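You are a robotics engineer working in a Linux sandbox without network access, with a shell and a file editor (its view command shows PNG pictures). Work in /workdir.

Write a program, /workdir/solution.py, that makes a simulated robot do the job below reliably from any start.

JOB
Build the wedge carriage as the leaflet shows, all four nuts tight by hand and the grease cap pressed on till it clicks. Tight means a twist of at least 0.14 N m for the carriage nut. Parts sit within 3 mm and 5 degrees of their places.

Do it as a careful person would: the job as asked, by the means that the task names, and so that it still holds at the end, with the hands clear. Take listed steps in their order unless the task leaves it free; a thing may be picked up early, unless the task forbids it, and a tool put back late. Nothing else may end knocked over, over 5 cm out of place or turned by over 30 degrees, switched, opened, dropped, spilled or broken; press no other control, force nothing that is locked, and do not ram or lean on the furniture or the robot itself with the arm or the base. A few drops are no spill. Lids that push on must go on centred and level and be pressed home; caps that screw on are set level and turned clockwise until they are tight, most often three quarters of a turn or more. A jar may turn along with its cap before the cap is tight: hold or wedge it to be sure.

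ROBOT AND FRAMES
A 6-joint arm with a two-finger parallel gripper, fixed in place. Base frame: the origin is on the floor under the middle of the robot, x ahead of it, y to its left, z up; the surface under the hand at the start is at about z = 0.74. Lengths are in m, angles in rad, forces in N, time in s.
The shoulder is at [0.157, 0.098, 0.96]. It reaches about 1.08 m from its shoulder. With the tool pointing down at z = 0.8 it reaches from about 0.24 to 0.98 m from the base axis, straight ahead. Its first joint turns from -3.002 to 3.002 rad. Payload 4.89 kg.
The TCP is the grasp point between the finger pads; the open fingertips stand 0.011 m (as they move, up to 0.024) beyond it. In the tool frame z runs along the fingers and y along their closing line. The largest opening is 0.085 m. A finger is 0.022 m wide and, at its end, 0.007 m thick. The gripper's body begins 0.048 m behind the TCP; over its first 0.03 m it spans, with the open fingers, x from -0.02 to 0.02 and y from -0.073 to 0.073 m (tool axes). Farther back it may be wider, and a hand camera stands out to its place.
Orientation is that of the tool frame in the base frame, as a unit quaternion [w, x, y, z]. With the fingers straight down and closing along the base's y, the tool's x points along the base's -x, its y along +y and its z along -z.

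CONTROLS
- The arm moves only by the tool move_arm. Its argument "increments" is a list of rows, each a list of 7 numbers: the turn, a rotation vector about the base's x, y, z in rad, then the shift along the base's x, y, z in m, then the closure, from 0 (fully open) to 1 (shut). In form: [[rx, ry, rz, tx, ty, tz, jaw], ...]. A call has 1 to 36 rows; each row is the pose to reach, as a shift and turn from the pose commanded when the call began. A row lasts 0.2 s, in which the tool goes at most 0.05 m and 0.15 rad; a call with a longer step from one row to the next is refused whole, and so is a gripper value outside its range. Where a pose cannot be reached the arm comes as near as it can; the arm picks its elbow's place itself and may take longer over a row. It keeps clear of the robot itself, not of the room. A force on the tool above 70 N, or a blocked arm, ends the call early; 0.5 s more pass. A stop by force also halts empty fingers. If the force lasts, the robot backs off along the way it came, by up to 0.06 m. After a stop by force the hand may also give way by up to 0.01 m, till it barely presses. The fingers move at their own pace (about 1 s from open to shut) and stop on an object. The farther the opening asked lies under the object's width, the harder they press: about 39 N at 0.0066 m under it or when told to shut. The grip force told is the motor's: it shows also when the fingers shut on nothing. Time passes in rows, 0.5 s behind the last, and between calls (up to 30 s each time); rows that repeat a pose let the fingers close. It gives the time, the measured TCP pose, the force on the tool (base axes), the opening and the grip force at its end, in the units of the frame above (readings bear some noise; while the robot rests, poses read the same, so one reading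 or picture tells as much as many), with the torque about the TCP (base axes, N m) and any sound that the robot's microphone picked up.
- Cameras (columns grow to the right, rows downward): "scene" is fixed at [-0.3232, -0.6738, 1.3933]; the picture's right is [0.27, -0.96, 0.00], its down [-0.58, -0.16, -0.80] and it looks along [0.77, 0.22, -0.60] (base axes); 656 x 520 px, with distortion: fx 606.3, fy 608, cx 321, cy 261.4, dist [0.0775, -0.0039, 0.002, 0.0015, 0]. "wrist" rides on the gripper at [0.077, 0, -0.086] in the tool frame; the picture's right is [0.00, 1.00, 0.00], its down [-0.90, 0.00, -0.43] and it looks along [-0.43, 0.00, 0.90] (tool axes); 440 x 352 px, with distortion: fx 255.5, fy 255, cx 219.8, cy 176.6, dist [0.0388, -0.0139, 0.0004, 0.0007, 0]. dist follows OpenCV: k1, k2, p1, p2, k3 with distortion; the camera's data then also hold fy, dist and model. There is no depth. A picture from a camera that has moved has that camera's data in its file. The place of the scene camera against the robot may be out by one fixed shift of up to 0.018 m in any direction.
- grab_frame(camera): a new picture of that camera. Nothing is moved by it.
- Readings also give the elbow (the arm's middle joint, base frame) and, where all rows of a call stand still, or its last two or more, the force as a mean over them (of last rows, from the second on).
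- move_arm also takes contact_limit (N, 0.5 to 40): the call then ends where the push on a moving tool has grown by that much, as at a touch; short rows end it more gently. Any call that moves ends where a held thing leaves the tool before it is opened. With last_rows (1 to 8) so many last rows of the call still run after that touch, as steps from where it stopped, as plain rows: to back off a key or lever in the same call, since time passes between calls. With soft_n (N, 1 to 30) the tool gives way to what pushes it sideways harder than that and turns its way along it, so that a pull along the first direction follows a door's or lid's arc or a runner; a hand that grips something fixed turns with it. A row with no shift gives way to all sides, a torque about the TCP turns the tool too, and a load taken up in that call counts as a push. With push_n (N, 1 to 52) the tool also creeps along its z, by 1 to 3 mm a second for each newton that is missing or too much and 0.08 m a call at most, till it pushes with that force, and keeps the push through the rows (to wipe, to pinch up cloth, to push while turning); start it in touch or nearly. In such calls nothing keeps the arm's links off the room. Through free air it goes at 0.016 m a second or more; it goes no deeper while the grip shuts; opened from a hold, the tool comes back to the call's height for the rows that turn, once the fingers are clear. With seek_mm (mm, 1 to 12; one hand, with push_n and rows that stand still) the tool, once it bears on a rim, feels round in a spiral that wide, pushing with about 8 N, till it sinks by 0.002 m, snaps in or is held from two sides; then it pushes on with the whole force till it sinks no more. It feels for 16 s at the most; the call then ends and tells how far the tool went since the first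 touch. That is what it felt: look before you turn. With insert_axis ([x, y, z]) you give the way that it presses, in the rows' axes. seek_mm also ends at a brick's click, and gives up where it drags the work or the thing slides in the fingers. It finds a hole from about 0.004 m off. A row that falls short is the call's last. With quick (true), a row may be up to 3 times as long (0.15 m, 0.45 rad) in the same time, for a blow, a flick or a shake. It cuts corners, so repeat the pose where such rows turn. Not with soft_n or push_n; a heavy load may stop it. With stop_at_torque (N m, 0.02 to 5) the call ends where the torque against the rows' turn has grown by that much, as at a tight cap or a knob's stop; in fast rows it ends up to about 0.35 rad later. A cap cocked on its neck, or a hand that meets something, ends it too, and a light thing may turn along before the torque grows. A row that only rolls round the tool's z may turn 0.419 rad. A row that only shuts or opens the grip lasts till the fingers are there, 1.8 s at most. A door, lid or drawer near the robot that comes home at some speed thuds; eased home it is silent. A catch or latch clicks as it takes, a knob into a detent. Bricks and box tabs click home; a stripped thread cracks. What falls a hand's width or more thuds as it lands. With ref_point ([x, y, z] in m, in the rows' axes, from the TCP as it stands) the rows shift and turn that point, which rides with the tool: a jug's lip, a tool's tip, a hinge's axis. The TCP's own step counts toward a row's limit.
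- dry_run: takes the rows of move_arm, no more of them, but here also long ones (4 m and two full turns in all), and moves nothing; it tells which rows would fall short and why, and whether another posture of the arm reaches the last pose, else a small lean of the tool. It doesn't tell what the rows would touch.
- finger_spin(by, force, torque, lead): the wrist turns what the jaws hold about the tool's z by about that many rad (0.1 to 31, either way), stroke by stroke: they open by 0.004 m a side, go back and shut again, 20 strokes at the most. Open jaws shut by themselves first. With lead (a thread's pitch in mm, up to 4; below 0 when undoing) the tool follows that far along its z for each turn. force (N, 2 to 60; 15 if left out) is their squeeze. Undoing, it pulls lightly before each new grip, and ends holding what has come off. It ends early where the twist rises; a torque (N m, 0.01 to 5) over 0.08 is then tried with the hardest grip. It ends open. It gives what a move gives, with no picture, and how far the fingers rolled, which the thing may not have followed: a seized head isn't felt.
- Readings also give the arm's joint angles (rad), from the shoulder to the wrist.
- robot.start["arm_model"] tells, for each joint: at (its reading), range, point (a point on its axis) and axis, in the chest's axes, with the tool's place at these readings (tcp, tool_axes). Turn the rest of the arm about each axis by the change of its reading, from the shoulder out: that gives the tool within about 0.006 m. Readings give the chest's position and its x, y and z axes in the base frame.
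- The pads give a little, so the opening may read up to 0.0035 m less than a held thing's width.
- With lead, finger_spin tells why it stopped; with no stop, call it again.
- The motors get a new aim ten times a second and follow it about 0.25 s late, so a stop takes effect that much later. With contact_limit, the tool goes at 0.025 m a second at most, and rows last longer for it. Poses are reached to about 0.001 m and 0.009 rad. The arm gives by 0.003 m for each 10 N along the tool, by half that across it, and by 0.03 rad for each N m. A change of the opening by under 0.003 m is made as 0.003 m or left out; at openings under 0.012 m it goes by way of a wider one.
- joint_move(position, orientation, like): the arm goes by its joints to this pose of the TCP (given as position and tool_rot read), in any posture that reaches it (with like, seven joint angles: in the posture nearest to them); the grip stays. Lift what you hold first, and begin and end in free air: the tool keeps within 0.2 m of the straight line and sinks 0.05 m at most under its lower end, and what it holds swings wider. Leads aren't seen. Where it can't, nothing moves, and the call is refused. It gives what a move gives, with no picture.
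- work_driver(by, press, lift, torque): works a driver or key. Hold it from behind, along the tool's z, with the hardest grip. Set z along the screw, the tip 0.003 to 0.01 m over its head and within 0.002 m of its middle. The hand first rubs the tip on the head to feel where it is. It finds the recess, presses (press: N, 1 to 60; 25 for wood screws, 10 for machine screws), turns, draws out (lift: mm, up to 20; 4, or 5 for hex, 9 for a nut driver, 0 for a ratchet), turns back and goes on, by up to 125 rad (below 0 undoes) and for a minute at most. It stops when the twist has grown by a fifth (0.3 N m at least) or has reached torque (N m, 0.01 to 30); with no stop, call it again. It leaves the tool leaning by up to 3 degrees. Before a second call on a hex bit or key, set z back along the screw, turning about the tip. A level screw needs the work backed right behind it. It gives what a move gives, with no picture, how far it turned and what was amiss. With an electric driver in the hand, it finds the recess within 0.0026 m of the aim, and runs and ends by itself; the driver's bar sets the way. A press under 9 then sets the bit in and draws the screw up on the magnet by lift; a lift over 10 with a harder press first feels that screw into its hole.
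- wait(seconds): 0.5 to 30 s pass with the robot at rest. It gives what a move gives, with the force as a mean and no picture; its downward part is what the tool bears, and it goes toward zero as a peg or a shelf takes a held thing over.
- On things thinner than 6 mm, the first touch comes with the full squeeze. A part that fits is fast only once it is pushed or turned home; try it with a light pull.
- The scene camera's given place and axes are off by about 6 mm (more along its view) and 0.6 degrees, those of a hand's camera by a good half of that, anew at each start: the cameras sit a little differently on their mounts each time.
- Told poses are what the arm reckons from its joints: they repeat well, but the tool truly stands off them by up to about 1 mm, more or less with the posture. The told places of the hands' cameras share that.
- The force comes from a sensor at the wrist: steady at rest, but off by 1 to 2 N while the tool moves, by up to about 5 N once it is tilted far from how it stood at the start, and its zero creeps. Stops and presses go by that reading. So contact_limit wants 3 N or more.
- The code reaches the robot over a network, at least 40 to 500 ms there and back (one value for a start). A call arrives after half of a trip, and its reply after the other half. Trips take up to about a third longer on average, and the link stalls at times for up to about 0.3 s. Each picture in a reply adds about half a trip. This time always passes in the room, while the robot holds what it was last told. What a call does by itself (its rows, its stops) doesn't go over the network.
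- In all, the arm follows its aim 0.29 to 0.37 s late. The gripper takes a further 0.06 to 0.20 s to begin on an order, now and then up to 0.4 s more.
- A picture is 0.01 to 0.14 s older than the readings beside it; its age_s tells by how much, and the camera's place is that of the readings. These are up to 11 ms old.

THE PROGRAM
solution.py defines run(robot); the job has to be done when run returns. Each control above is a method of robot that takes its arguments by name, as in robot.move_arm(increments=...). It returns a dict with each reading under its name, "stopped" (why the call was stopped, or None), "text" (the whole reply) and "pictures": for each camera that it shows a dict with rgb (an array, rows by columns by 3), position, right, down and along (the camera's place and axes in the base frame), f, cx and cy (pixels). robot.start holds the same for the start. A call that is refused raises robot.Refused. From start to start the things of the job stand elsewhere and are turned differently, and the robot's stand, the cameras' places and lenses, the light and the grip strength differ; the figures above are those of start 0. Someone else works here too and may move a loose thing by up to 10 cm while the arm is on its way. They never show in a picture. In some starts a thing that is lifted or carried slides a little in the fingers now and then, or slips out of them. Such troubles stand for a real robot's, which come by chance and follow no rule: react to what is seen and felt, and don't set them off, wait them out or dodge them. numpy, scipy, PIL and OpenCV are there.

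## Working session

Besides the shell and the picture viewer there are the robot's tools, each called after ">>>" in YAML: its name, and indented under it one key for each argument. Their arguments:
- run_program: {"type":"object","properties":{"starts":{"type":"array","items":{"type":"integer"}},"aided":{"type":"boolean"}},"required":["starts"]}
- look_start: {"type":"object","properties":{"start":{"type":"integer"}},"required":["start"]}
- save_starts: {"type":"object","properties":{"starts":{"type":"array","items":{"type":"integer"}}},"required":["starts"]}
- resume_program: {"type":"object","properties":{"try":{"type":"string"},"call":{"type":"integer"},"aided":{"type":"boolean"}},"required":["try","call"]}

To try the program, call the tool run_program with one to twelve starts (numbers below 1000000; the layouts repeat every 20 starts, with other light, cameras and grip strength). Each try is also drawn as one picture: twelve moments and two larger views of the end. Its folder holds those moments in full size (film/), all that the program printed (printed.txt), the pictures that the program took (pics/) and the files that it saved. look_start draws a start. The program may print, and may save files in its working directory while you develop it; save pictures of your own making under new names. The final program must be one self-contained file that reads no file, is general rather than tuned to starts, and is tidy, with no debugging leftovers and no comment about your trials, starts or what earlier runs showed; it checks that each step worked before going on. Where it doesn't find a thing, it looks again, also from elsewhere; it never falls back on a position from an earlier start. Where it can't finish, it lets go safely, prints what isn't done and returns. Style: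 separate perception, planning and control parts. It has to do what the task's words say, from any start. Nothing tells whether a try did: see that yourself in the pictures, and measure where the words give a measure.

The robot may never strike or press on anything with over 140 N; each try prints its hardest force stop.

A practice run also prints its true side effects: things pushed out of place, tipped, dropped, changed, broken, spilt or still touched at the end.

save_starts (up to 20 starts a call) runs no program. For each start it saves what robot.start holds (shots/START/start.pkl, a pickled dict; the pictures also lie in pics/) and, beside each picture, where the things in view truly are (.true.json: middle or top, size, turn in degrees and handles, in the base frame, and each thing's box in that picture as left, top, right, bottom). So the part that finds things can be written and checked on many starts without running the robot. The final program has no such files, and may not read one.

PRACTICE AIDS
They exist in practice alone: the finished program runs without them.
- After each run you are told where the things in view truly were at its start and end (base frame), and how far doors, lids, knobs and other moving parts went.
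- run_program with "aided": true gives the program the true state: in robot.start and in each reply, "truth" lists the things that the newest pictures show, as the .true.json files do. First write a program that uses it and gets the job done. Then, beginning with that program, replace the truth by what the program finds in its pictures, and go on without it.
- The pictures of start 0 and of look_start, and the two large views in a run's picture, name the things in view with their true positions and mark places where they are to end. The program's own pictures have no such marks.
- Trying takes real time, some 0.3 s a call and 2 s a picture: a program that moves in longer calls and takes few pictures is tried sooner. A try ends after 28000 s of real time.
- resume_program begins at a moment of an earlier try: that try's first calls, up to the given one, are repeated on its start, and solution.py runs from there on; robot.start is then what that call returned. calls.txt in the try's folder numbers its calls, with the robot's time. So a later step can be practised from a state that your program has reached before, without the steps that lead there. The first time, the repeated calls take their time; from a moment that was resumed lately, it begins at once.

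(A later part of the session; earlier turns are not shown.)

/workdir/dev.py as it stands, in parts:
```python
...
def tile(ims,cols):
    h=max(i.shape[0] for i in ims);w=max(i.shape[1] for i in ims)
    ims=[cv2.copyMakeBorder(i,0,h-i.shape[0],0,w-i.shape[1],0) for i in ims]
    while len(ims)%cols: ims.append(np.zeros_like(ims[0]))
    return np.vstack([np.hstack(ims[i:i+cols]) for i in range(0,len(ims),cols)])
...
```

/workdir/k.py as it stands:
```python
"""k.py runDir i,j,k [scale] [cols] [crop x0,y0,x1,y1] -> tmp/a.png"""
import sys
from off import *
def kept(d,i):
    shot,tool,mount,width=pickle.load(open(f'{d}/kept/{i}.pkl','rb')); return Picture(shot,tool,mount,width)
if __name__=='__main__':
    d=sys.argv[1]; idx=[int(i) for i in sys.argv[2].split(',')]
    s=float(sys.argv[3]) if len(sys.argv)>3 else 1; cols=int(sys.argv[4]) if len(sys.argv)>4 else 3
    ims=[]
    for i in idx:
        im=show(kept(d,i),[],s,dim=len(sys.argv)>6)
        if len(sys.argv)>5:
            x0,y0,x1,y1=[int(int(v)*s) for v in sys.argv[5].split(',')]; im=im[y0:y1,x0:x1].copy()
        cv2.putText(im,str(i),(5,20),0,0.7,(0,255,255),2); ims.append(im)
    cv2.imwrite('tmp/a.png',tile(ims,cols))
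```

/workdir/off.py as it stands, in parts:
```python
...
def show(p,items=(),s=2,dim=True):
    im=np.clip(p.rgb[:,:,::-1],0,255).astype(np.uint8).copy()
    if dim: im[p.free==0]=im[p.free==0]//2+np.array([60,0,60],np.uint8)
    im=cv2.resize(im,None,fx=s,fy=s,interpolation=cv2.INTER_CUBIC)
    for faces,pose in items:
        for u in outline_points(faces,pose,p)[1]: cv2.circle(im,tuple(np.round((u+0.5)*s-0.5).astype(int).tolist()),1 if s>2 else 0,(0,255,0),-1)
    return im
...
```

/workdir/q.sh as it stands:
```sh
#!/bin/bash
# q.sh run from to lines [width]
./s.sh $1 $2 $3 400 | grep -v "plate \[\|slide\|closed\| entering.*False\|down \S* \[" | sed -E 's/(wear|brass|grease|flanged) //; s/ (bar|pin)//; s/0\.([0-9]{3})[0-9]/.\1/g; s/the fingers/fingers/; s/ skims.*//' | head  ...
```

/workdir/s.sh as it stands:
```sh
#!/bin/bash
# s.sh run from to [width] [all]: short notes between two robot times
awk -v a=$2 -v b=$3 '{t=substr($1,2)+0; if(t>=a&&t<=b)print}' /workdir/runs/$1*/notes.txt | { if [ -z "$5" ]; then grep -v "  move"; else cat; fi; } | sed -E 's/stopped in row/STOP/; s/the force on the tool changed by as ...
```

```bash
cd /workdir; ./q.sh 024_start324 1988 2900 36 200; echo; ./q.sh 024_start326 2340 3400 50 200
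```

```text
[1988s p234] pressed 0.37 [-5.3 4.4 50.7]
[1988s p234] SLOT 19 cap real 2596 cpu 356
[2000s p237] search cap 0.06 0.94@0(.177,-.681,.746) TRUE 
[2010s p237] reached [-0.2 0.3 0.1 -5.5 1.5 0. ] [ 0.2 -0.3 0. ]
[2012s p238] picked cap w .012 at [-0.26 0.15 21.9 ] fit [-0.3 -0.2 0. 0. 0. 0. ] 0.92 38 shift 0.7
[2019s p238] DROP cap 2.00@14(.221,-.650,.819)
[2019s p238] SETBACK the cap has slipped out of fingers 
[2031s p241] search cap 0.19 0.79@170(.162,-.687,.747) TRUE 
[2045s p244] search cap 0.06 0.91@180(.163,-.686,.746) TRUE 
[2045s p244] rearrange cap regrasp None
[2045s p244] rearrange cap dragging None
[2045s p244] SETBACK the cap can't be taken where it lies 
[2063s p247] search cap 0.06 0.92@180(.163,-.686,.746) TRUE 
[2063s p247] rearrange cap regrasp None
[2063s p247] rearrange cap dragging None
[2063s p247] SETBACK the cap can't be taken where it lies 
[2081s p250] search cap 0.06 0.92@180(.163,-.686,.746) TRUE 
[2081s p250] rearrange cap dragging None
[2081s p250] rearrange cap regrasp None
[2081s p250] SETBACK the cap can't be taken where it lies 
[2099s p253] search cap 0.06 0.92@180(.163,-.687,.746) TRUE 
[2099s p253] rearrange cap regrasp None
[2099s p253] rearrange cap dragging None
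[2099s p253] SETBACK the cap can't be taken where it lies 
[2117s p256] search cap 0.06 0.94@180(.163,-.686,.746) TRUE 
[2117s p256] rearrange cap regrasp None
[2117s p256] rearrange cap dragging None
[2117s p256] SETBACK the cap can't be taken where it lies 
[2136s p259] search cap 0.06 0.93@180(.163,-.687,.746) TRUE 
[2136s p259] rearrange cap dragging None
[2136s p259] rearrange cap regrasp None
[2136s p259] SETBACK the cap can't be taken where it lies 
[2154s p262] search cap 0.06 0.91@180(.163,-.687,.746) TRUE 
[2154s p262] rearrange cap regrasp None
[2154s p262] rearrange cap dragging None
[2154s p262] SETBACK the cap can't be taken where it lies 

[2340s p314] SETBACK the washer isn't between fingers as it should be 
[2340s p314] FAILED 10 washer
[2340s p314] SLOT 18 bush real 2747 cpu 378
[2352s p317] search bush 0.06 0.84@0(.299,-.387,.751) TRUE (.299,-.388,.751)@0
[2361s p317] reached [-0. -0.2 0.1 2.8 0.4 -0.8] [0.6 0.6 0.7]
[2363s p318] picked bush w 0.036 at [ 0.13 0.04 24.7 ] fit [ 1. 0.4 -1.9 0. 0. 0. ] 0.83 131 shift 1.0
[2372s p318] DROP bush 2.00@50(.504,-.555,.832)
[2372s p318] SETBACK the bush has slipped out of fingers 
[2382s p321] search bush 0.19 0.81@78(.468,-.521,.773) TRUE (.468,-.521,.772)@74
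[2399s p324] search bush 0.06 0.65@75(.468,-.521,.772) TRUE (.468,-.521,.772)@74
[2399s p324] rearrange bush regrasp w36 open50 lean20 roll-0 mid[-2. -0. 18.] -> lean55 roll0 tilt0 low-0.8 at[ 0.66 -0.462]
[2419s p324] reached [ 0.2 -0.2 -0.2 0.7 -1.5 -2.8] [-0.3 1.1 0.6]
[2433s p324] set down [ 0.3 -0.2 0.3 0.2 2.9 0.6] [-1.5 0.3 2.2] 2.00@0(.647,-.467,.751)
[2448s p327] search bush 0.06 0.84@0(.648,-.466,.751) TRUE (.648,-.467,.751)@0
[2457s p327] reached [ 0.3 -0.2 -0.4 -1.8 0.8 -3.1] [0.9 0.9 0. ]
[2459s p328] picked bush w .035 at [ 0.43 0.06 24.2 ] fit [ 0.5 0.5 -1.4 0. 0. 0. ] 0.81 130 shift 1.4
[2465s p328] DROP bush 2.00@0(.627,-.484,.823)
[2465s p328] SETBACK the bush has slipped out of fingers 
[2476s p331] search bush 0.19 0.63@177(.613,-.495,.749) TRUE (.614,-.496,.751)@180
[2493s p334] search bush 0.06 0.78@180(.613,-.494,.751) TRUE (.614,-.496,.751)@180
[2493s p334] rearrange bush regrasp None
[2493s p334] rearrange bush dragging None
[2493s p334] SETBACK the bush can't be taken where it lies 
[2520s p337] search bush 0.06 0.72@180(.613,-.493,.751) TRUE (.614,-.496,.751)@180
[2520s p337] rearrange bush regrasp None
[2520s p337] rearrange bush dragging None
[2520s p337] SETBACK the bush can't be taken where it lies 
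[2548s p340] search bush 0.06 0.86@180(.613,-.495,.751) TRUE (.614,-.496,.751)@180
[2548s p340] rearrange bush dragging None
[2548s p340] rearrange bush regrasp None
[2548s p340] SETBACK the bush can't be taken where it lies 
[2571s p343] search bush 0.06 0.86@180(.613,-.494,.751) TRUE (.614,-.496,.751)@180
[2571s p343] rearrange bush regrasp None
[2571s p343] rearrange bush dragging None
[2571s p343] SETBACK the bush can't be taken where it lies 
[2594s p346] search bush 0.06 0.86@180(.613,-.494,.751) TRUE (.614,-.496,.751)@180
[2594s p346] rearrange bush regrasp None
[2594s p346] rearrange bush dragging None
[2594s p346] SETBACK the bush can't be taken where it lies 
[2618s p349] search bush 0.06 0.83@180(.613,-.495,.751) TRUE (.614,-.496,.751)@180
[2618s p349] rearrange bush dragging None
[2618s p349] rearrange bush regrasp None
[2618s p349] SETBACK the bush can't be taken where it lies 
[2640s p352] search bush 0.06 0.86@180(.613,-.494,.751) TRUE (.614,-.496,.751)@180
[2640s p352] rearrange bush regrasp None
[2640s p352] rearrange bush dragging None
[2640s p352] SETBACK the bush can't be taken where it lies 
[2665s p355] search bush 0.06 0.86@180(.613,-.495,.751) TRUE (.614,-.496,.751)@180
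[2665s p355] rearrange bush regrasp None
[2665s p355] rearrange bush dragging None
```

```bash
cd /workdir; python - <<'E'
from k import *
ims=[]
for d,idx in (('runs/024_start324',(241,242,243)),('runs/024_start326',(331,332,333))):
    for i in idx:
        im=show(kept(d,i),[],1); cv2.putText(im,d[-3:]+':'+str(i),(5,20),0,0.7,(0,255,255),2); ims.append(im)
cv2.imwrite('tmp/a.png',tile(ims,3))
E
./q.sh 024_start328 1556 3049 50 200 | grep -v "reached\|picked"
```

```text
[1556s p176] SETBACK the shim isn't between fingers as it should be 
[1556s p176] FAILED 5 shim
[1556s p176] SLOT 18 bush real 1717 cpu 220
[1569s p179] search bush 0.06 0.72@75(.379,-.630,.756) TRUE (.380,-.631,.756)@75
[1569s p179] rearrange bush regrasp w36 open50 lean20 roll0 mid[-2. -0. 18.] -> lean55 roll0 tilt0 low-0.8 at[ 0.351 -0.539]
[1610s p179] set down [ 0.2 0.1 1. 1.5 -1. 0.9] [-0.6 -0.8 1. ] 2.00@0(.351,-.525,.751)
[1627s p182] search bush 0.06 0.88@0(.351,-.524,.751) TRUE (.352,-.525,.751)@0
[1648s p183] DROP bush 2.00@0(.449,-.594,.823)
[1648s p183] SETBACK the bush has slipped out of fingers 
[1662s p186] search bush 0.19 0.64@180(.355,-.563,.751) TRUE (.356,-.564,.751)@180
[1684s p189] search bush 0.06 0.84@178(.355,-.563,.751) TRUE (.356,-.564,.751)@180
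[1684s p189] rearrange bush regrasp w36 open50 lean30 roll0 mid[-4. -0. 16.] -> lean41 roll-9 tilt107 low-1.0 at[ 0.347 -0.513]
[1720s p189] set down [-0.3 -0.3 1.5 -5.7 2.2 -2.9] [3.1 2.6 4.2] 2.00@107(.350,-.525,.760)
[1738s p192] search bush 0.06 0.67@76(.349,-.511,.756) TRUE (.350,-.511,.756)@75
[1738s p192] rearrange bush regrasp w36 open50 lean60 roll0 mid[ 6. 0. 25.] -> lean15 roll0 tilt1 low-4.0 at[ 0.337 -0.511]
[1775s p192] set down [-0.2 -0.2 3.7 -1.9 1.2 -3. ] [1. 1.6 1.2] 2.00@1(.337,-.512,.751)
[1792s p195] search bush 0.06 0.90@0(.338,-.512,.751) TRUE (.338,-.513,.751)@0
[1812s p196] DROP bush 2.00@0(.409,-.568,.824)
[1812s p196] SETBACK the bush has slipped out of fingers 
[1825s p199] search bush 0.19 0.71@75(.363,-.545,.756) TRUE (.364,-.546,.756)@74
[1849s p202] search bush 0.06 0.63@74(.363,-.546,.757) TRUE (.364,-.546,.756)@74
[1849s p202] rearrange bush regrasp w36 open50 lean60 roll0 mid[ 6. 0. 25.] -> lean10 roll0 tilt4 low-4.0 at[ 0.351 -0.527]
[1893s p202] set down [-0.1 -0.4 4.5 -2.6 -0. 0.3] [0.7 1.1 1. ] 2.00@3(.351,-.525,.752)
[1910s p205] search bush 0.06 0.89@0(.351,-.526,.751) TRUE (.351,-.527,.751)@0
[1932s p207] entering [0. 0.] True 17.1 inside 12.5 [0.3 0.3 0.2]
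[1950s p207] sought 16.9 [ 0.4 1.9 16.9 -3.2 6.4 -17.7]
[1954s p208] entering [0. 0.] True 17.0 inside 12.5 [0.2 0.1 0.4]
[1972s p208] sought 16.5 [ 2.7 -1.4 16.5 0.7 -2.7 -3.3]
[1976s p209] entering [0. 0.] True 16.3 inside 12.5 [0.3 0.2 0.3]
[1994s p209] sought 15.8 [-2.1 0.2 15.8 3.4 -2. 14.5]
[1995s p209] SETBACK the bush didn't go in 
[2005s p209] set down [ 0.7 -0.2 2.8 0. 0. 2.5] [-0.2 0.7 0.1] 2.00@0(.352,-.525,.750)
[2021s p212] search bush 0.06 0.89@0(.352,-.525,.751) TRUE (.353,-.526,.751)@0
[2044s p214] entering [0. 0.] True 17.2 inside 12.5 [0.2 0.3 0.5]
[2061s p214] sought 16.5 [ -2. -0.8 16.5 -8.9 -3. -10.5]
[2066s p215] entering [0. 0.] True 16.3 inside 12.5 [ 0.5 -0.2 0.2]
[2083s p215] sought 15.7 [-1.6 -1.3 15.7 3. 1.8 -4.3]
[2088s p216] entering [0. 0.] True 15.7 inside 12.5 [-0.1 0. 0.6]
```

View /workdir/tmp/a.png

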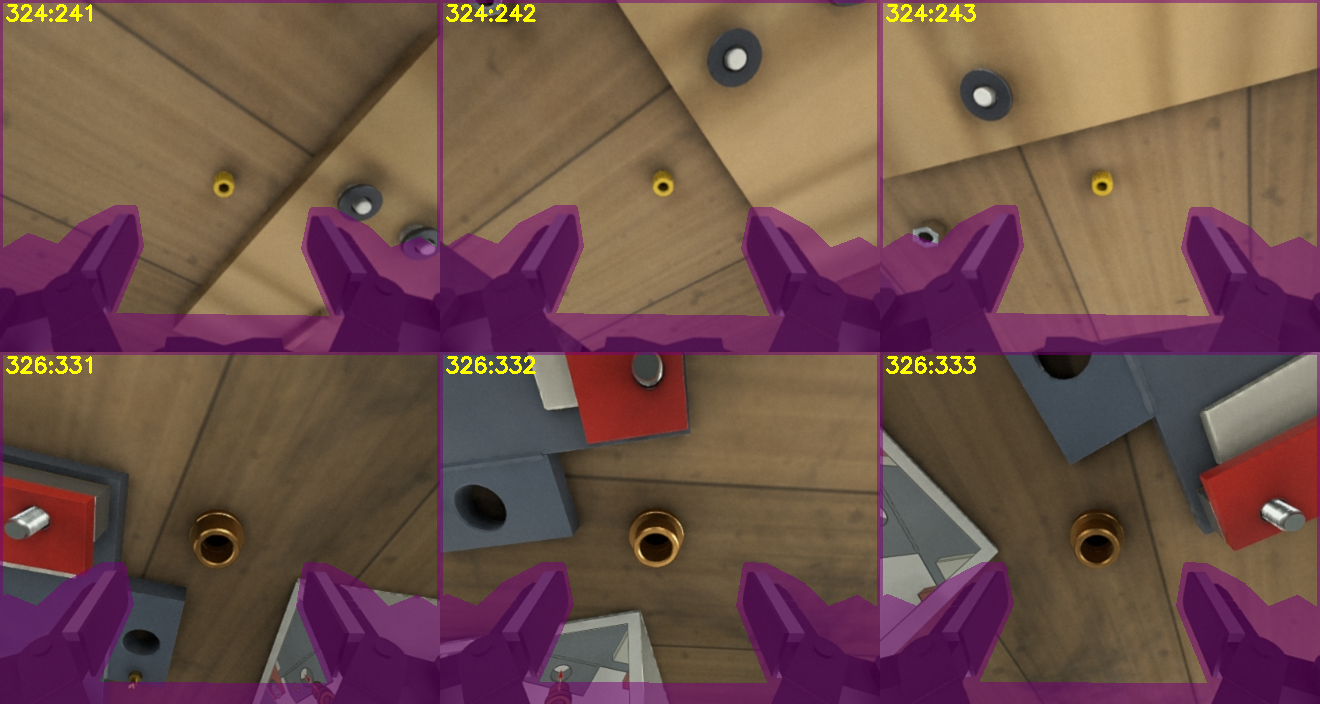

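```bash
cd /workdir; ./q.sh 024_start333 3983 4700 36 200 | grep -v "reached\|picked"; echo; ./q.sh 024_start334 1000 1840 30 200| grep -v "reached\|picked"
```

```text
[3983s p437] touch True -0.0 [-0.9 0.1 1.3]
[3983s p437] SLOT 18 bush real 5819 cpu 303
[3996s p440] search bush 0.06 0.87@0(.382,-.363,.751) TRUE (.382,-.364,.751)@0
[4014s p441] DROP bush 2.00@0(.512,-.427,.823)
[4014s p441] SETBACK the bush has slipped out of fingers 
[4026s p444] search bush 0.19 0.73@75(.412,-.446,.756) TRUE (.413,-.446,.756)@75
[4048s p447] search bush 0.06 0.69@74(.412,-.445,.756) TRUE (.413,-.446,.756)@75
[4048s p447] rearrange bush regrasp w36 open50 lean17 roll-14 mid[-3. 0. 21.] -> lean55 roll0 tilt8 low-4.0 at[ 0.395 -0.405]
[4084s p447] SETBACK the bush has slipped out of fingers 
[4097s p450] search bush 0.19 0.70@180(.385,-.447,.751) TRUE 
[4118s p453] search bush 0.06 0.83@180(.384,-.447,.751) TRUE 
[4118s p453] rearrange bush regrasp None
[4118s p453] rearrange bush dragging (array([ .384, -0.447 , .787]), array([-.003, .011, 0. ]))
[4143s p453] dragged [-3. 11. -2.] of [-3. 12. 0.] [-1.1 -0.7 5.3]
[4156s p456] search bush 0.06 0.85@180(.382,-.439,.751) TRUE (.382,-.439,.751)@180
[4156s p456] rearrange bush regrasp None
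[4156s p456] rearrange bush dragging (array([ .382, -.439, .787]), array([-0.006, 0. , 0. ]))
[4185s p456] dragged [-6. -0. -2.] of [-6. 0. 0.] [0.7 1.7 5.6]
[4198s p459] search bush 0.06 0.83@180(.376,-.439,.751) TRUE 
[4198s p459] rearrange bush regrasp None
[4198s p459] rearrange bush dragging None
[4198s p459] SETBACK the bush can't be taken where it lies 
[4222s p462] search bush 0.06 0.85@180(.377,-.439,.751) TRUE 
[4222s p462] rearrange bush dragging None
[4222s p462] rearrange bush regrasp None
[4222s p462] SETBACK the bush can't be taken where it lies 
[4246s p465] search bush 0.06 0.85@180(.377,-.439,.751) TRUE 
[4246s p465] rearrange bush regrasp None
[4246s p465] rearrange bush dragging None
[4246s p465] SETBACK the bush can't be taken where it lies 
[4270s p468] search bush 0.06 0.86@180(.377,-.439,.751) TRUE 
[4270s p468] rearrange bush regrasp None
[4270s p468] rearrange bush dragging None

[1017s p143] search spacer 0.19 TRUE (.528,.255,.749)@0
[1035s p146] search spacer 0.19 0.53@55(.470,-.005,.760) TRUE (.528,.255,.749)@0
[1054s p149] search spacer 0.08 TRUE 
[1073s p152] search spacer 0.19 TRUE 
[1089s p155] search spacer 0.19 TRUE (.229,-.120,.049)@75
[1111s p158] search spacer 0.19 TRUE 
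[1129s p161] search spacer 0.08 0.96@0(.526,.254,.749) TRUE (.528,.255,.749)@0
[1166s p164] touch True -0.2 [-0.5 -0.2 1. ]
[1166s p164] SLOT 7 spacer real 1316 cpu 169
[1235s p190] keeper 0.97(0.447,0.253,0.745) 0.87(0.576,0.460,0.745) 0.22(0.661,0.462,0.745) 0.21(0.044,-0.544,0.745)
[1235s p190] spacer 0.28(0.358,-0.097,0.749) 0.23(1.061,0.359,0.749) 0.12(1.080,-0.365,0.749)
[1235s p190] washer 0.97(0.509,-0.342,0.764) 0.97(0.509,-0.230,0.764) 0.95(0.509,-0.286,0.764) 0.94(0.509,-0.398,0.764) 0.67(0.509,-0.343,0.756) 0.67(0.509,-0.286,0.756)
[1235s p190] bush L0.43(0.572,-0.448,0.752) L0.25(0.450,-0.477,0.756)
[1235s p190] nut 0.89(0.393,-0.337,0.745) 0.87(0.387,-0.374,0.745) 0.86(0.383,-0.294,0.745) L0.57(0.445,-0.186,0.748) L0.34(0.450,-0.197,0.762) L0.29(0.354,-0.037,0.748)
[1235s p190] cap 0.97(0.447,-0.479,0.746) L0.42(0.583,-0.457,0.746) L0.35(0.561,-0.452,0.746)
[1314s p216] keeper 0.93(0.447,0.253,0.745) 0.92(0.577,0.459,0.745) 0.22(0.492,0.457,0.745) 0.21(0.447,0.168,0.745)
[1314s p216] spacer 0.32(0.353,0.113,0.749) 0.24(1.060,-0.535,0.749) 0.19(0.995,-0.426,0.749)
[1314s p216] washer 0.98(0.509,-0.398,0.764) 0.97(0.509,-0.231,0.764) 0.97(0.509,-0.342,0.764) 0.96(0.509,-0.287,0.764) 0.64(0.509,-0.286,0.756) 0.54(0.509,-0.342,0.756)
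[1314s p216] bush L0.71(0.573,-0.450,0.756) L0.22(0.448,-0.479,0.756)
[1314s p216] nut 0.87(0.394,-0.338,0.745) 0.86(0.387,-0.374,0.745) 0.81(0.382,-0.294,0.745) L0.57(0.445,-0.188,0.748) L0.40(0.913,-0.640,0.748) L0.38(0.350,-0.073,0.748)
[1314s p216] cap 0.95(0.447,-0.479,0.746) L0.30(0.846,-0.054,0.747) 0.25(0.460,-0.481,0.746)
[1341s p219] search spacer 0.19 TRUE (.590,.113,.766)@0
[1359s p222] search spacer 0.19 TRUE (.590,.113,.766)@0
[1376s p225] search spacer 0.19 TRUE (.590,.113,.766)@0
[1395s p228] search spacer 0.19 TRUE (.235,-.124,.045)@72 (.590,.113,.766)@0
[1414s p231] search spacer 0.19 0.54@60(.470,-.006,.763) TRUE (.590,.113,.766)@0
[1433s p234] search spacer 0.08 0.45@64(.364,.027,.787) TRUE 
[1455s p237] search spacer 0.19 TRUE (.590,.113,.766)@0
```

```bash
cd /workdir; ./s.sh 024_start334 780 945 230 all | grep -v "move.*None" | cut -c1-230 | head -50
```

```text
[786s p110] move 8 {'contact_limit': 5} STOP 5: F [-0.1 -0.4 0.5] w 0.0 off [ 0.7 0.1 10.4 1.5 -4.2 -6.1] 
[786s p110] touch True 5.4 [-0.1 -0.4 0.5]
[790s p110] pressed 0.5 [-6.9 5.7 51.2]
[790s p110] SLOT 4 brass shim real 828 cpu 85
[803s p113] search brass shim 0.08 0.95@0(0.6713,-0.3143,0.7628) TRUE (0.6180,-0.3150,0.7630)@0 (0.6720,-0.3150,0.7630)@0
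[811s p113] reached [-0.4 -0.4 0.2 2.8 -0. 0.8] [-0.3 0.1 0.1] skims False opening 0.04
[813s p113] closed 0.026 of 0.026
[813s p114] picked brass shim w 0.026 at [ 0.41 0.46 20.35] fit [-0.2 -0.1 0.3 0.2 -0.6 1.5] 0.93 245 shift 0.5
[824s p114] DROP brass shim 2.00@0(0.5893,0.1125,0.8160)
[824s p114] SETBACK the brass shim has slipped out of the fingers 
[835s p117] search brass shim 0.19 0.92@1(0.5893,0.1129,0.7561) 0.40@72(0.6152,0.1154,0.7684) TRUE (0.5900,0.1130,0.7570)@0
[852s p120] search brass shim 0.08 0.93@1(0.5896,0.1130,0.7565) TRUE (0.5900,0.1130,0.7570)@0
[872s p120] move 6 {'contact_limit': 5} STOP 6: F [-0.3 0. 1.1] w 0.0248 off [-0.1 0.2 5.2 0.3 2.8 -2.9] 
[872s p120] touch True 0.2 [-0.3 0. 1.1]
[872s p120] SLOT 5 brass shim real 915 cpu 102
[885s p123] search brass shim 0.08 0.96@0(0.6175,-0.3143,0.7628) TRUE (0.6180,-0.3150,0.7630)@0
[893s p123] reached [-0.1 0.2 0.3 4.2 1.4 4.2] [0. 0. 0.5] skims False opening 0.04
[895s p123] closed 0.026 of 0.026
[895s p124] picked brass shim w 0.026 at [ 0.16 -0.51 20.45] fit [-0.1 -0.2 0.6 0.2 -3.6 0.6] 0.95 245 shift 0.5
[902s p124] DROP brass shim 2.00@0(0.6178,-0.3139,0.8155)
[902s p124] SETBACK the brass shim has slipped out of the fingers 
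[912s p127] search brass shim 0.19 0.98@0(0.6173,-0.3137,0.7628) TRUE (0.6180,-0.3140,0.7630)@0
[922s p130] search brass shim 0.08 0.98@0(0.6176,-0.3139,0.7628) TRUE (0.6180,-0.3140,0.7630)@0
[930s p130] reached [-0.1 0.1 0.3 -2.8 5.7 -3.3] [0.1 0.1 0.6] skims False opening 0.031
[932s p130] closed 0.026 of 0.026
[932s p131] picked brass shim w 0.026 at [ 7.93 0.01 20.18] fit [-0. -0.2 0.4 0.2 2.4 -0.5] 0.97 256 shift 0.8
[939s p132] slide [-0.1 0.2 -0.1 0. -3. 0.9] 0.99 shift 0.6
[939s p132] plate [-0.12 0.4 1.6 ] 0.95 59
[941s p132] entering [0. 0.] False 39.4 inside 40.0 [ 0.2 -0.1 0.2]
[941s p133] slide [-0.1 0.2 -0.2 -0. -1.8 1. ] 0.93 shift 0.6
[944s p133] down 11.6 [-0.4 0.1 -0.1]
```

```bash
cd /workdir; ./s.sh 024_start334 945 1020 260 all | cut -c1-260 | head -40; python k.py runs/024_start334 133,134,135,136,137,138 1 3
```

```text
[945s p133] move 1 {} None F [-0.1 0.2 0.4] w 0.036 off [ 0.1 -0.1 -0.2 -1.7 0. -1.3] 
[946s p133] move 3 {} None F [-0.3 -0.4 -0.3] w 0.036 off [ 0.3 -0.3 -0. -1.5 2. -1.3] 
[947s p133] move 2 {} None F [-0.3 0. -0.4] w 0.036 off [ 0.2 0.1 0.2 -1.3 -0.6 -0.9] 
[952s p133] move 16 {} None F [ 0. -0.3 0.1] w 0.0248 off [-0. -0.1 -0.3 -0.3 -2.8 1.5] 
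[953s p133] move 1 {} None F [-0.1 -0.2 -0.3] w 0.0248 off [ 0.1 -0.1 -0.3 -0.3 -2.8 2.7] 
[956s p133] move 11 {'contact_limit': 5} None F [-0.2 0.1 0.3] w 0.0248 off [-0.3 0.2 -0.2 -0.3 -2.8 2.7] 
[957s p133] move 5 {'contact_limit': 5} STOP 5: F [-0.1 0. 0.6] w 0.0248 off [-0.4 0.4 5.3 -0.3 -2.8 2.7] 
[957s p133] touch True 0.3 [-0.1 0. 0.6]
[957s p133] SLOT 6 spacer bar real 1006 cpu 105
[959s p133] move 4 {} None F [-0.3 0.5 -0.2] w 0.0248 off [-0.2 0.2 0.3 -0.3 -2.3 2.3] 
[962s p133] move 8 {} None F [ 0. -0.1 0.2] w 0.0852 off [-0. -0.1 -0.6 -2.5 -3.1 -0.5] 
[965s p134] move 13 {} None F [ 0. 0. -0.1] w 0.0852 off [ 0.1 -0.2 0. 1.8 -2.2 0.2] 
[969s p135] move 13 {} None F [-0.2 -0.1 0.2] w 0.0852 off [ 0.3 -0.2 0. 4.5 0.2 -2.9] 
[969s p136] search spacer bar 0.08 0.96@0(0.4035,-0.0591,0.7490) TRUE (0.4050,-0.0590,0.7490)@0
[974s p136] move 21 {} None F [-0.1 0.1 0. ] w 0.0408 off [ 0.3 0.6 -0.1 0.3 -2.8 0.1] 
[975s p136] move 1 {} None F [-0.4 0.3 -0.4] w 0.0408 off [ 0.3 0.6 -0.2 0.3 -2.8 0.1] 
[978s p136] move 10 {'contact_limit': 6} None F [-0.3 0. 0.4] w 0.0408 off [ 0.5 0.1 -0.1 0.3 -2.8 0.1] 
[980s p136] move 6 {'contact_limit': 6} None F [-0.1 -0.3 0.3] w 0.0408 off [-0. 0. 0.5 0.3 -2.8 0.1] 
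[980s p136] reached [-0. 0. 0.5 0.3 -2.8 0.1] [-0.1 -0.3 0.3] skims False opening 0.04
[982s p136] move 1 {} None F [-1.6 0.3 0.4] w 0.026 off [ 0.2 -0.2 0.5 -2.5 -3.1 0.1] 
[982s p136] closed 0.026 of 0.026
[982s p137] picked spacer bar w 0.026 at [ 0.3 -0.17 22.8 ] fit [-0. -0.1 -0.4 -0. 1.2 -1.2] 0.96 240 shift 0.6
[984s p137] move 5 {} None F [-0.2 0.2 -4.9] w 0.026 off [-0.3 0.2 0.3 0.3 -2.8 0.1] 
[985s p137] move 2 {} None F [-0.2 -0.1 -5.1] w 0.026 off [-0.1 0. 0.2 0.2 -2. 0.1] 
[987s p137] move 5 {} None F [-0.1 0. -5.3] w 0.026 off [-0.1 0. 0.2 0.2 -2. 0.1] 
[988s p137] move 3 {} None F [-0.3 -0.3 0. ] w 0.0564 off [-0.2 0.2 -0. -0.1 0.8 0.1] ['heard: thud']
[988s p137] DROP spacer bar 2.00@0(0.4378,-0.0414,0.8213)
[988s p137] SETBACK the spacer bar has slipped out of the fingers 
[989s p137] move 1 {} None F [ 0.1 -0.1 0.2] w 0.0564 off [-0.2 0.1 -0. 0.3 -2.2 0.1] 
[992s p137] move 6 {} None F [-0.3 -0.2 -0.1] w 0.0852 off [-0.3 0. -0.1 -4.4 0.8 3.7] 
[995s p138] move 13 {} None F [ 0. 0. -0.4] w 0.0852 off [-0.3 0.2 -0.1 -0.1 -2. 3.2] 
[999s p139] move 13 {} None F [-0.1 -0.4 -0.4] w 0.0852 off [ 0.1 -0.1 0. 4.5 0.4 0.3] 
[999s p140] search spacer bar 0.19 TRUE (0.2270,-0.1190,0.0490)@75 (0.2280,-0.1190,0.0490)@75
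[1010s p140] move 8 {} None F [-0.4 -0.4 0. ] w 0.0852 off [ 0.3 0.4 -0.5 -1.2 1.6 -1.2] 
[1014s p141] move 13 {} None F [-0.8 -0.4 0.2] w 0.0852 off [ 0.3 0.2 -0.4 -2.2 3.9 -1.4] 
[1017s p142] move 13 {} None F [-0.4 -0.2 -0.4] w 0.0852 off [ 0.3 0.2 -0.4 -1.3 5.5 -2.6] 
[1017s p143] search spacer bar 0.19 TRUE (0.5280,0.2550,0.7490)@0
```

View /workdir/tmp/a.png

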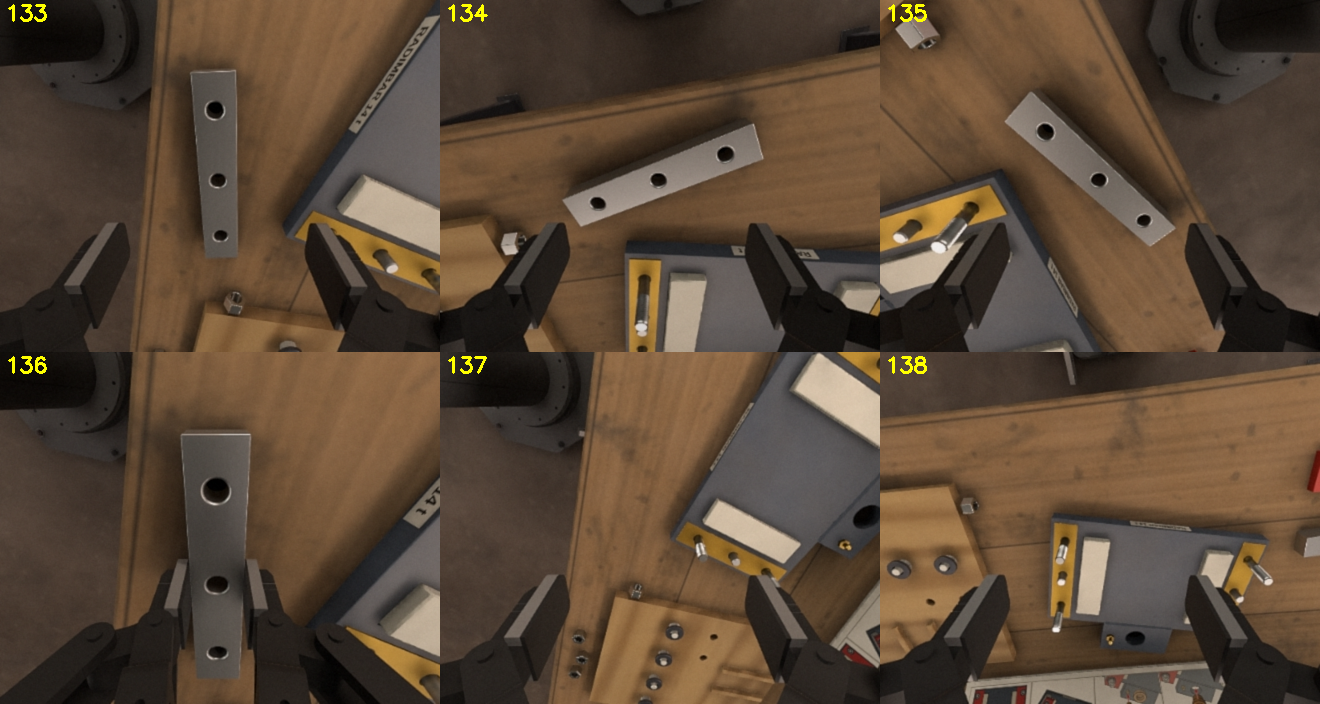

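```bash
cd /workdir; cat tmp/ed.py; cat tmp/s1.py; cat tmp/mk.py; cat tmp/ev.py; cat tmp/vw.py; cat src/z_dev.py
```

```text
def sub(f,a,b,n=1):
    s=open(f).read(); assert s.count(a)>=1,(f,a)
    if n==1: assert s.count(a)==1,(f,a,s.count(a))
    open(f,'w').write(s.replace(a,b))
def cut(f,a,b,new):
    """replaces from a up to (not including) b"""
    s=open(f).read(); assert s.count(a)==1,(f,a,s.count(a)); i=s.index(a); j=s.index(b,i+1) if b else len(s)
    open(f,'w').write(s[:i]+new+s[j:])
A,B,C,D,E_,F,Z=['/workdir/src/'+n+'.py' for n in 'a_parts b_see c_find d_plan e_arm f_job z_dev'.split()]
import sys; sys.path.insert(0,'/workdir')
from k import *
def scene(d,n):
    """pictures n-3..n-1 and the layout as it was"""
    st=pickle.load(open(f'{d}/kept/{n-1}.state','rb'))
    st['bench']=pickle.load(open(sorted(glob.glob(d+'/state*.pkl'))[0],'rb'))['bench']
    return [kept(d,i) for i in range(n-3,n)],thaw(st,Layout()),st
if __name__=='__main__':
  ims=[]
  for d,n in [(a.split(':')[0],int(a.split(':')[1])) for a in sys.argv[1:]]:
    P,l,st=scene(glob.glob('runs/'+d)[0],n)
    for p in P[:2]:
        ims+= [show(p,[],0.7,False), cv2.resize(cv2.cvtColor(np.uint8(255*strangeness(p,l.things())*p.free),cv2.COLOR_GRAY2BGR),None,fx=0.7,fy=0.7)]
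  cv2.imwrite('tmp/a.png',tile(ims,4))
"""collects stray searches with truth into tmp/cases.pkl"""
from s1 import *
import re
cases=[]
for d in sorted(sum([glob.glob('runs/'+a) for a in sys.argv[1:]],[])):
    seen={}; dropped=None; last=None
    for line in open(d+'/notes.txt'):
        if ' DROP ' in line or 'slipped' in line: dropped=True
        if 'SLOT' in line: dropped=False
        m=re.match(r'\[(\d+)s p(\d+)\]\s+search (.*?) (0\.\d+) (.*)',line)
        if not m or not dropped: continue
        n,kind,dist=int(m[2]),KINDS[m[3]],float(m[4])
        tr=[(np.array(eval(a)),float(b)) for a,b in re.findall(r'(\([^)]*\))@(\d+)',m[5].split('TRUE')[-1])] if 'TRUE' in m[5] else []
        if not os.path.exists(f'{d}/kept/{n-1}.state'): continue
        P=[kept(d,i) for i in range(n-3,n)]
        A=sum(np.eye(3)-np.outer(p.tool[:3,2],p.tool[:3,2]) for p in P)
        ends=[p.tool[:3,3]+dist*p.tool[:3,2] for p in P]; place=np.median(ends,0)
        if max(apart(e,place) for e in ends)>0.03: continue
        st=pickle.load(open(f'{d}/kept/{n-1}.state','rb'))
        known=[carry(pose,(0,0,KINDS[k].height/2)) for k,pose,w in st['loose'] if k==kind.name]+[carry(st['fixed'][0][1]@SLOTS[i].pose,(0,0,kind.height/2)) for i in st['filled'] if SLOTS[i].kind is kind]
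        tr=[t for t in tr if all(np.linalg.norm(t[0]-k)>0.008 for k in known) and apart(t[0],place)<(0.16 if dist>0.1 else 0.03)]
        if not tr: continue
        key=(kind.name,dist,tuple(np.round(tr[-1][0],2)),round(tr[-1][1]/10))
        seen[key]=seen.get(key,0)+1
        if seen[key]<=2: cases.append(dict(d=d,n=n,kind=kind.name,dist=dist,place=place,true=tr[-1]))
pickle.dump(cases,open('tmp/cases.pkl','wb')); print(len(cases))
from s1 import *
from multiprocessing import Pool
cases=pickle.load(open('tmp/cases.pkl','rb'))
def solve(c):
    P,l,st=scene(c['d'],c['n']); kind=KINDS[c['kind']]
    half,cell=(0.22,0.0012) if c['dist']>0.1 else (0.11,0.0007) if kind.is_bar else (0.055,0.0007)
    seats=[l.plate.pose@s.pose for s in SLOTS if s.kind is kind and s not in l.filled][:1]
    slot=[s for s in SLOTS if s.kind is kind and s not in l.filled][0]
    hints=[Thing(kind,shifted(seat,h*UP)) for seat in seats for h in (0,slot.short) if apart(seat[:,3],c['place'])<half/2]
    return Sight(P,c['place'],half,cell).find(kind,l,hints),P,l
def one(i):
    c=cases[i]; t0=time.time(); F,P,l=solve(c); at,tilt=c['true']; kind=KINDS[c['kind']]
    if kind.reversible: tilt=min(tilt,180-tilt)
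    near=[t for t in F if np.linalg.norm(t.middle-at)<0.012]
    other=max([t.worth for t in F if t not in near],default=0)
    if not near: return i,0,99,99,other,time.time()-t0
    t=near[0]; return i,t.worth,np.linalg.norm(t.middle-at)*1000,t.tilt/DEG-tilt,other,time.time()-t0
if __name__=='__main__':
    idx=[i for i,c in enumerate(cases) if len(sys.argv)<2 or any(a in c['kind'] or a==str(i) for a in sys.argv[1:])]
    R=Pool(2).map(one,idx,1); bad=0
    for i,w,e,dt,o,T in R:
        c=cases[i]; close=c['dist']<0.1
        ok=w>(0.62 if close else 0.45) and e<(2.6 if close else 6) and abs(dt)<(12 if close else 40) and o<w
        bad+=not ok
        if not ok or len(idx)<12: print(f"{i} {c['d'][-3:]}:{c['n']} {c['kind'][-6:]} {c['dist']} z{c['true'][0][2]:.3f}@{c['true'][1]:.0f} w{w:.2f} e{e:.1f} dt{dt:.0f} other{o:.2f}")
    print(bad,'of',len(R),'mean w',np.mean([r[1] for r in R]).round(3),'mean other',np.mean([r[4] for r in R]).round(3),'time',np.mean([r[5] for r in R]).round(1))
from ev import *
def draw(i):
    c=cases[i]; F,P,l=solve(c); at=c['true'][0]; kind=KINDS[c['kind']]
    F=[t for t in F if np.linalg.norm(t.middle-at)<0.02][:1]; out=[]
    for p in P:
        s=2 if kind.is_bar and c['dist']>0.1 else 1 if kind.is_bar else 3
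        im=show(p,[(t.faces,t.pose) for t in F],s,False); u=(p.project([at])[0]*s).astype(int)
        im=cv2.copyMakeBorder(im,200,200,200,200,0); u=np.clip(u,-90,[440*s+90,352*s+90])+200
        im=im[u[1]-100:u[1]+100,u[0]-100:u[0]+100].copy(); cv2.putText(im,f"{i} {F[0].worth:.2f}@{F[0].tilt/DEG:.0f}" if F else str(i),(3,14),0,0.5,(0,255,255),1); out.append(im)
    return out
if __name__=='__main__':
    cv2.imwrite('tmp/a.png',tile(sum(Pool(2).map(draw,[int(a) for a in sys.argv[1:]],1),[]),6))


# ---- dev only
import pickle, os, glob, time, traceback
np.set_printoptions(precision=4, suppress=True, linewidth=200)
cv2.setNumThreads(1)
DEV = dict(pics=0, job=None, t0=time.time())
KINDS = {k.name: k for k in (PLATE, BOARD, LEAFLET, PAD, DOWEL, SHIM, SPACER, KEEPER, WASHER, NUT, BUSH, CAP)}
RESUME = os.environ.get("RESUME") or (open("/workdir/resume.txt").read().strip() if os.path.exists("/workdir/resume.txt") else "")


def note(*items):
    job = DEV["job"]
    if job is None:
        print(*items)
        return
    with open("notes.txt", "a") as f:
        print(f"[{job.arm.reading['time']:.0f}s p{DEV['pics']}]", *items, file=f)


def brief(F):
    return ' '.join(f"{t.worth:.2f}@{t.tilt/DEG:.0f}({t.middle[0]:.4f},{t.middle[1]:.4f},{t.middle[2]:.4f})" for t in F[:4])


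def truth_of(kind, place, half):
    seen = {}
    for truth in DEV.get("truths", [])[-3:]:
        for t in (truth.get('things', []) if isinstance(truth, dict) else truth or []):
            at = t["centre"]
            if kind.name in t["name"] and apart(at, place) < 1.3 * half:
                seen[tuple(np.round(at, 3))] = f"({at[0]:.4f},{at[1]:.4f},{at[2]:.4f})@{t['tilt']}"
    return "TRUE " + " ".join(seen.values()) if DEV.get("truths") else ""


def describe(thing, grasp, landing):
    held = thing.at(inverse(grasp.tool))
    return (f"w{grasp.width * 1000:.0f} open{grasp.opening * 1000:.0f} lean{np.arccos(-grasp.tool[2, 2]) / DEG:.0f} roll{np.arcsin(grasp.tool[2, 1]) / DEG:.0f} mid{np.round(held.middle * 1000)} "
            f"-> lean{np.arccos(-landing[2, 2]) / DEG:.0f} roll{np.arcsin(landing[2, 1]) / DEG:.0f} tilt{held.at(landing).tilt / DEG:.0f} low{(held.at(landing).corners[:, 2].min() - BENCH_Z) * 1000:.1f} at{np.round(landing[:2, 3], 3)}")


def extra_text(reading):
    skip = ('time', 'position', 'tool_rot', 'contact_force', 'moment', 'width', 'finger_force', 'joint', 'elbow', 'chest', 'truth', 'mean force', 'stopped', 'stops so far', 'fingers rolled', 'strokes')
    return [l for l in reading['text'].split('\n') if l and not l.startswith(skip)] or ''


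def keep(shot, tool, mount, width):
    os.makedirs("kept", exist_ok=True)
    pickle.dump((shot, tool, mount, width), open(f"kept/{DEV['pics']}.pkl", "wb"))
    job = DEV["job"]
    if job and job.layout.bench:
        state = freeze(job)
        del state["bench"]
        state["truth"] = DEV.get("truths", [None])[-1]
        pickle.dump(state, open(f"kept/{DEV['pics']}.state", "wb"))
    DEV["pics"] += 1


def freeze(job):
    l, a = job.layout, job.arm
    pack = lambda t: t and (t.kind.name, t.pose, t.worth)
    return dict(time=a.reading["time"], mount=a.mount, aim=a.aim, opening=a.opening, fixed=[pack(t) for t in (l.plate, l.board, l.leaflet)],
                loose=[pack(t) for t in l.loose], filled=[SLOTS.index(s) for s in l.filled], bench=l.bench.__dict__)


def thaw(state, l):
    unpack = lambda t: t and Thing(KINDS[t[0]], t[1], t[2])
    l.plate, l.board, l.leaflet = map(unpack, state["fixed"])
    l.loose, l.filled = list(map(unpack, state["loose"])), (SLOTS[:state["filled"]] if isinstance(state["filled"], int) else [SLOTS[i] for i in state["filled"]])
    l.bench = TopView.__new__(TopView)
    l.bench.__dict__ = state["bench"]
    return l


def checkpoint(job):
    n = SLOTS.index(job.layout.empty()[0])
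    note(f"SLOT {n} {SLOTS[n].kind.name} real {time.time() - DEV['t0']:.0f} cpu {time.process_time():.0f}")
    pickle.dump(freeze(job), open(f"state{n}.pkl", "wb"))


def restore(job):
    DEV["job"] = job
    robot = job.arm.robot
    if "truth" in robot.start:
        class Spy:
            def __getattr__(self, name):
                return getattr(robot, name)

            def grab_frame(self, **kw):
                reply = robot.grab_frame(**kw)
                DEV.setdefault("truths", []).append(reply.get("truth"))
                return reply
        job.arm.robot = Spy()
    if job.arm.robot.start["time"] > 1:
        states = [pickle.load(open(f, "rb")) for f in glob.glob(f"/workdir/{RESUME}/state*.pkl")]
        state = min(states, key=lambda s: abs(s["time"] - job.arm.robot.start["time"]))
        thaw(state, job.layout)
        job.arm.mount, job.arm.aim, job.arm.opening = state["mount"], state["aim"], state["opening"]
```

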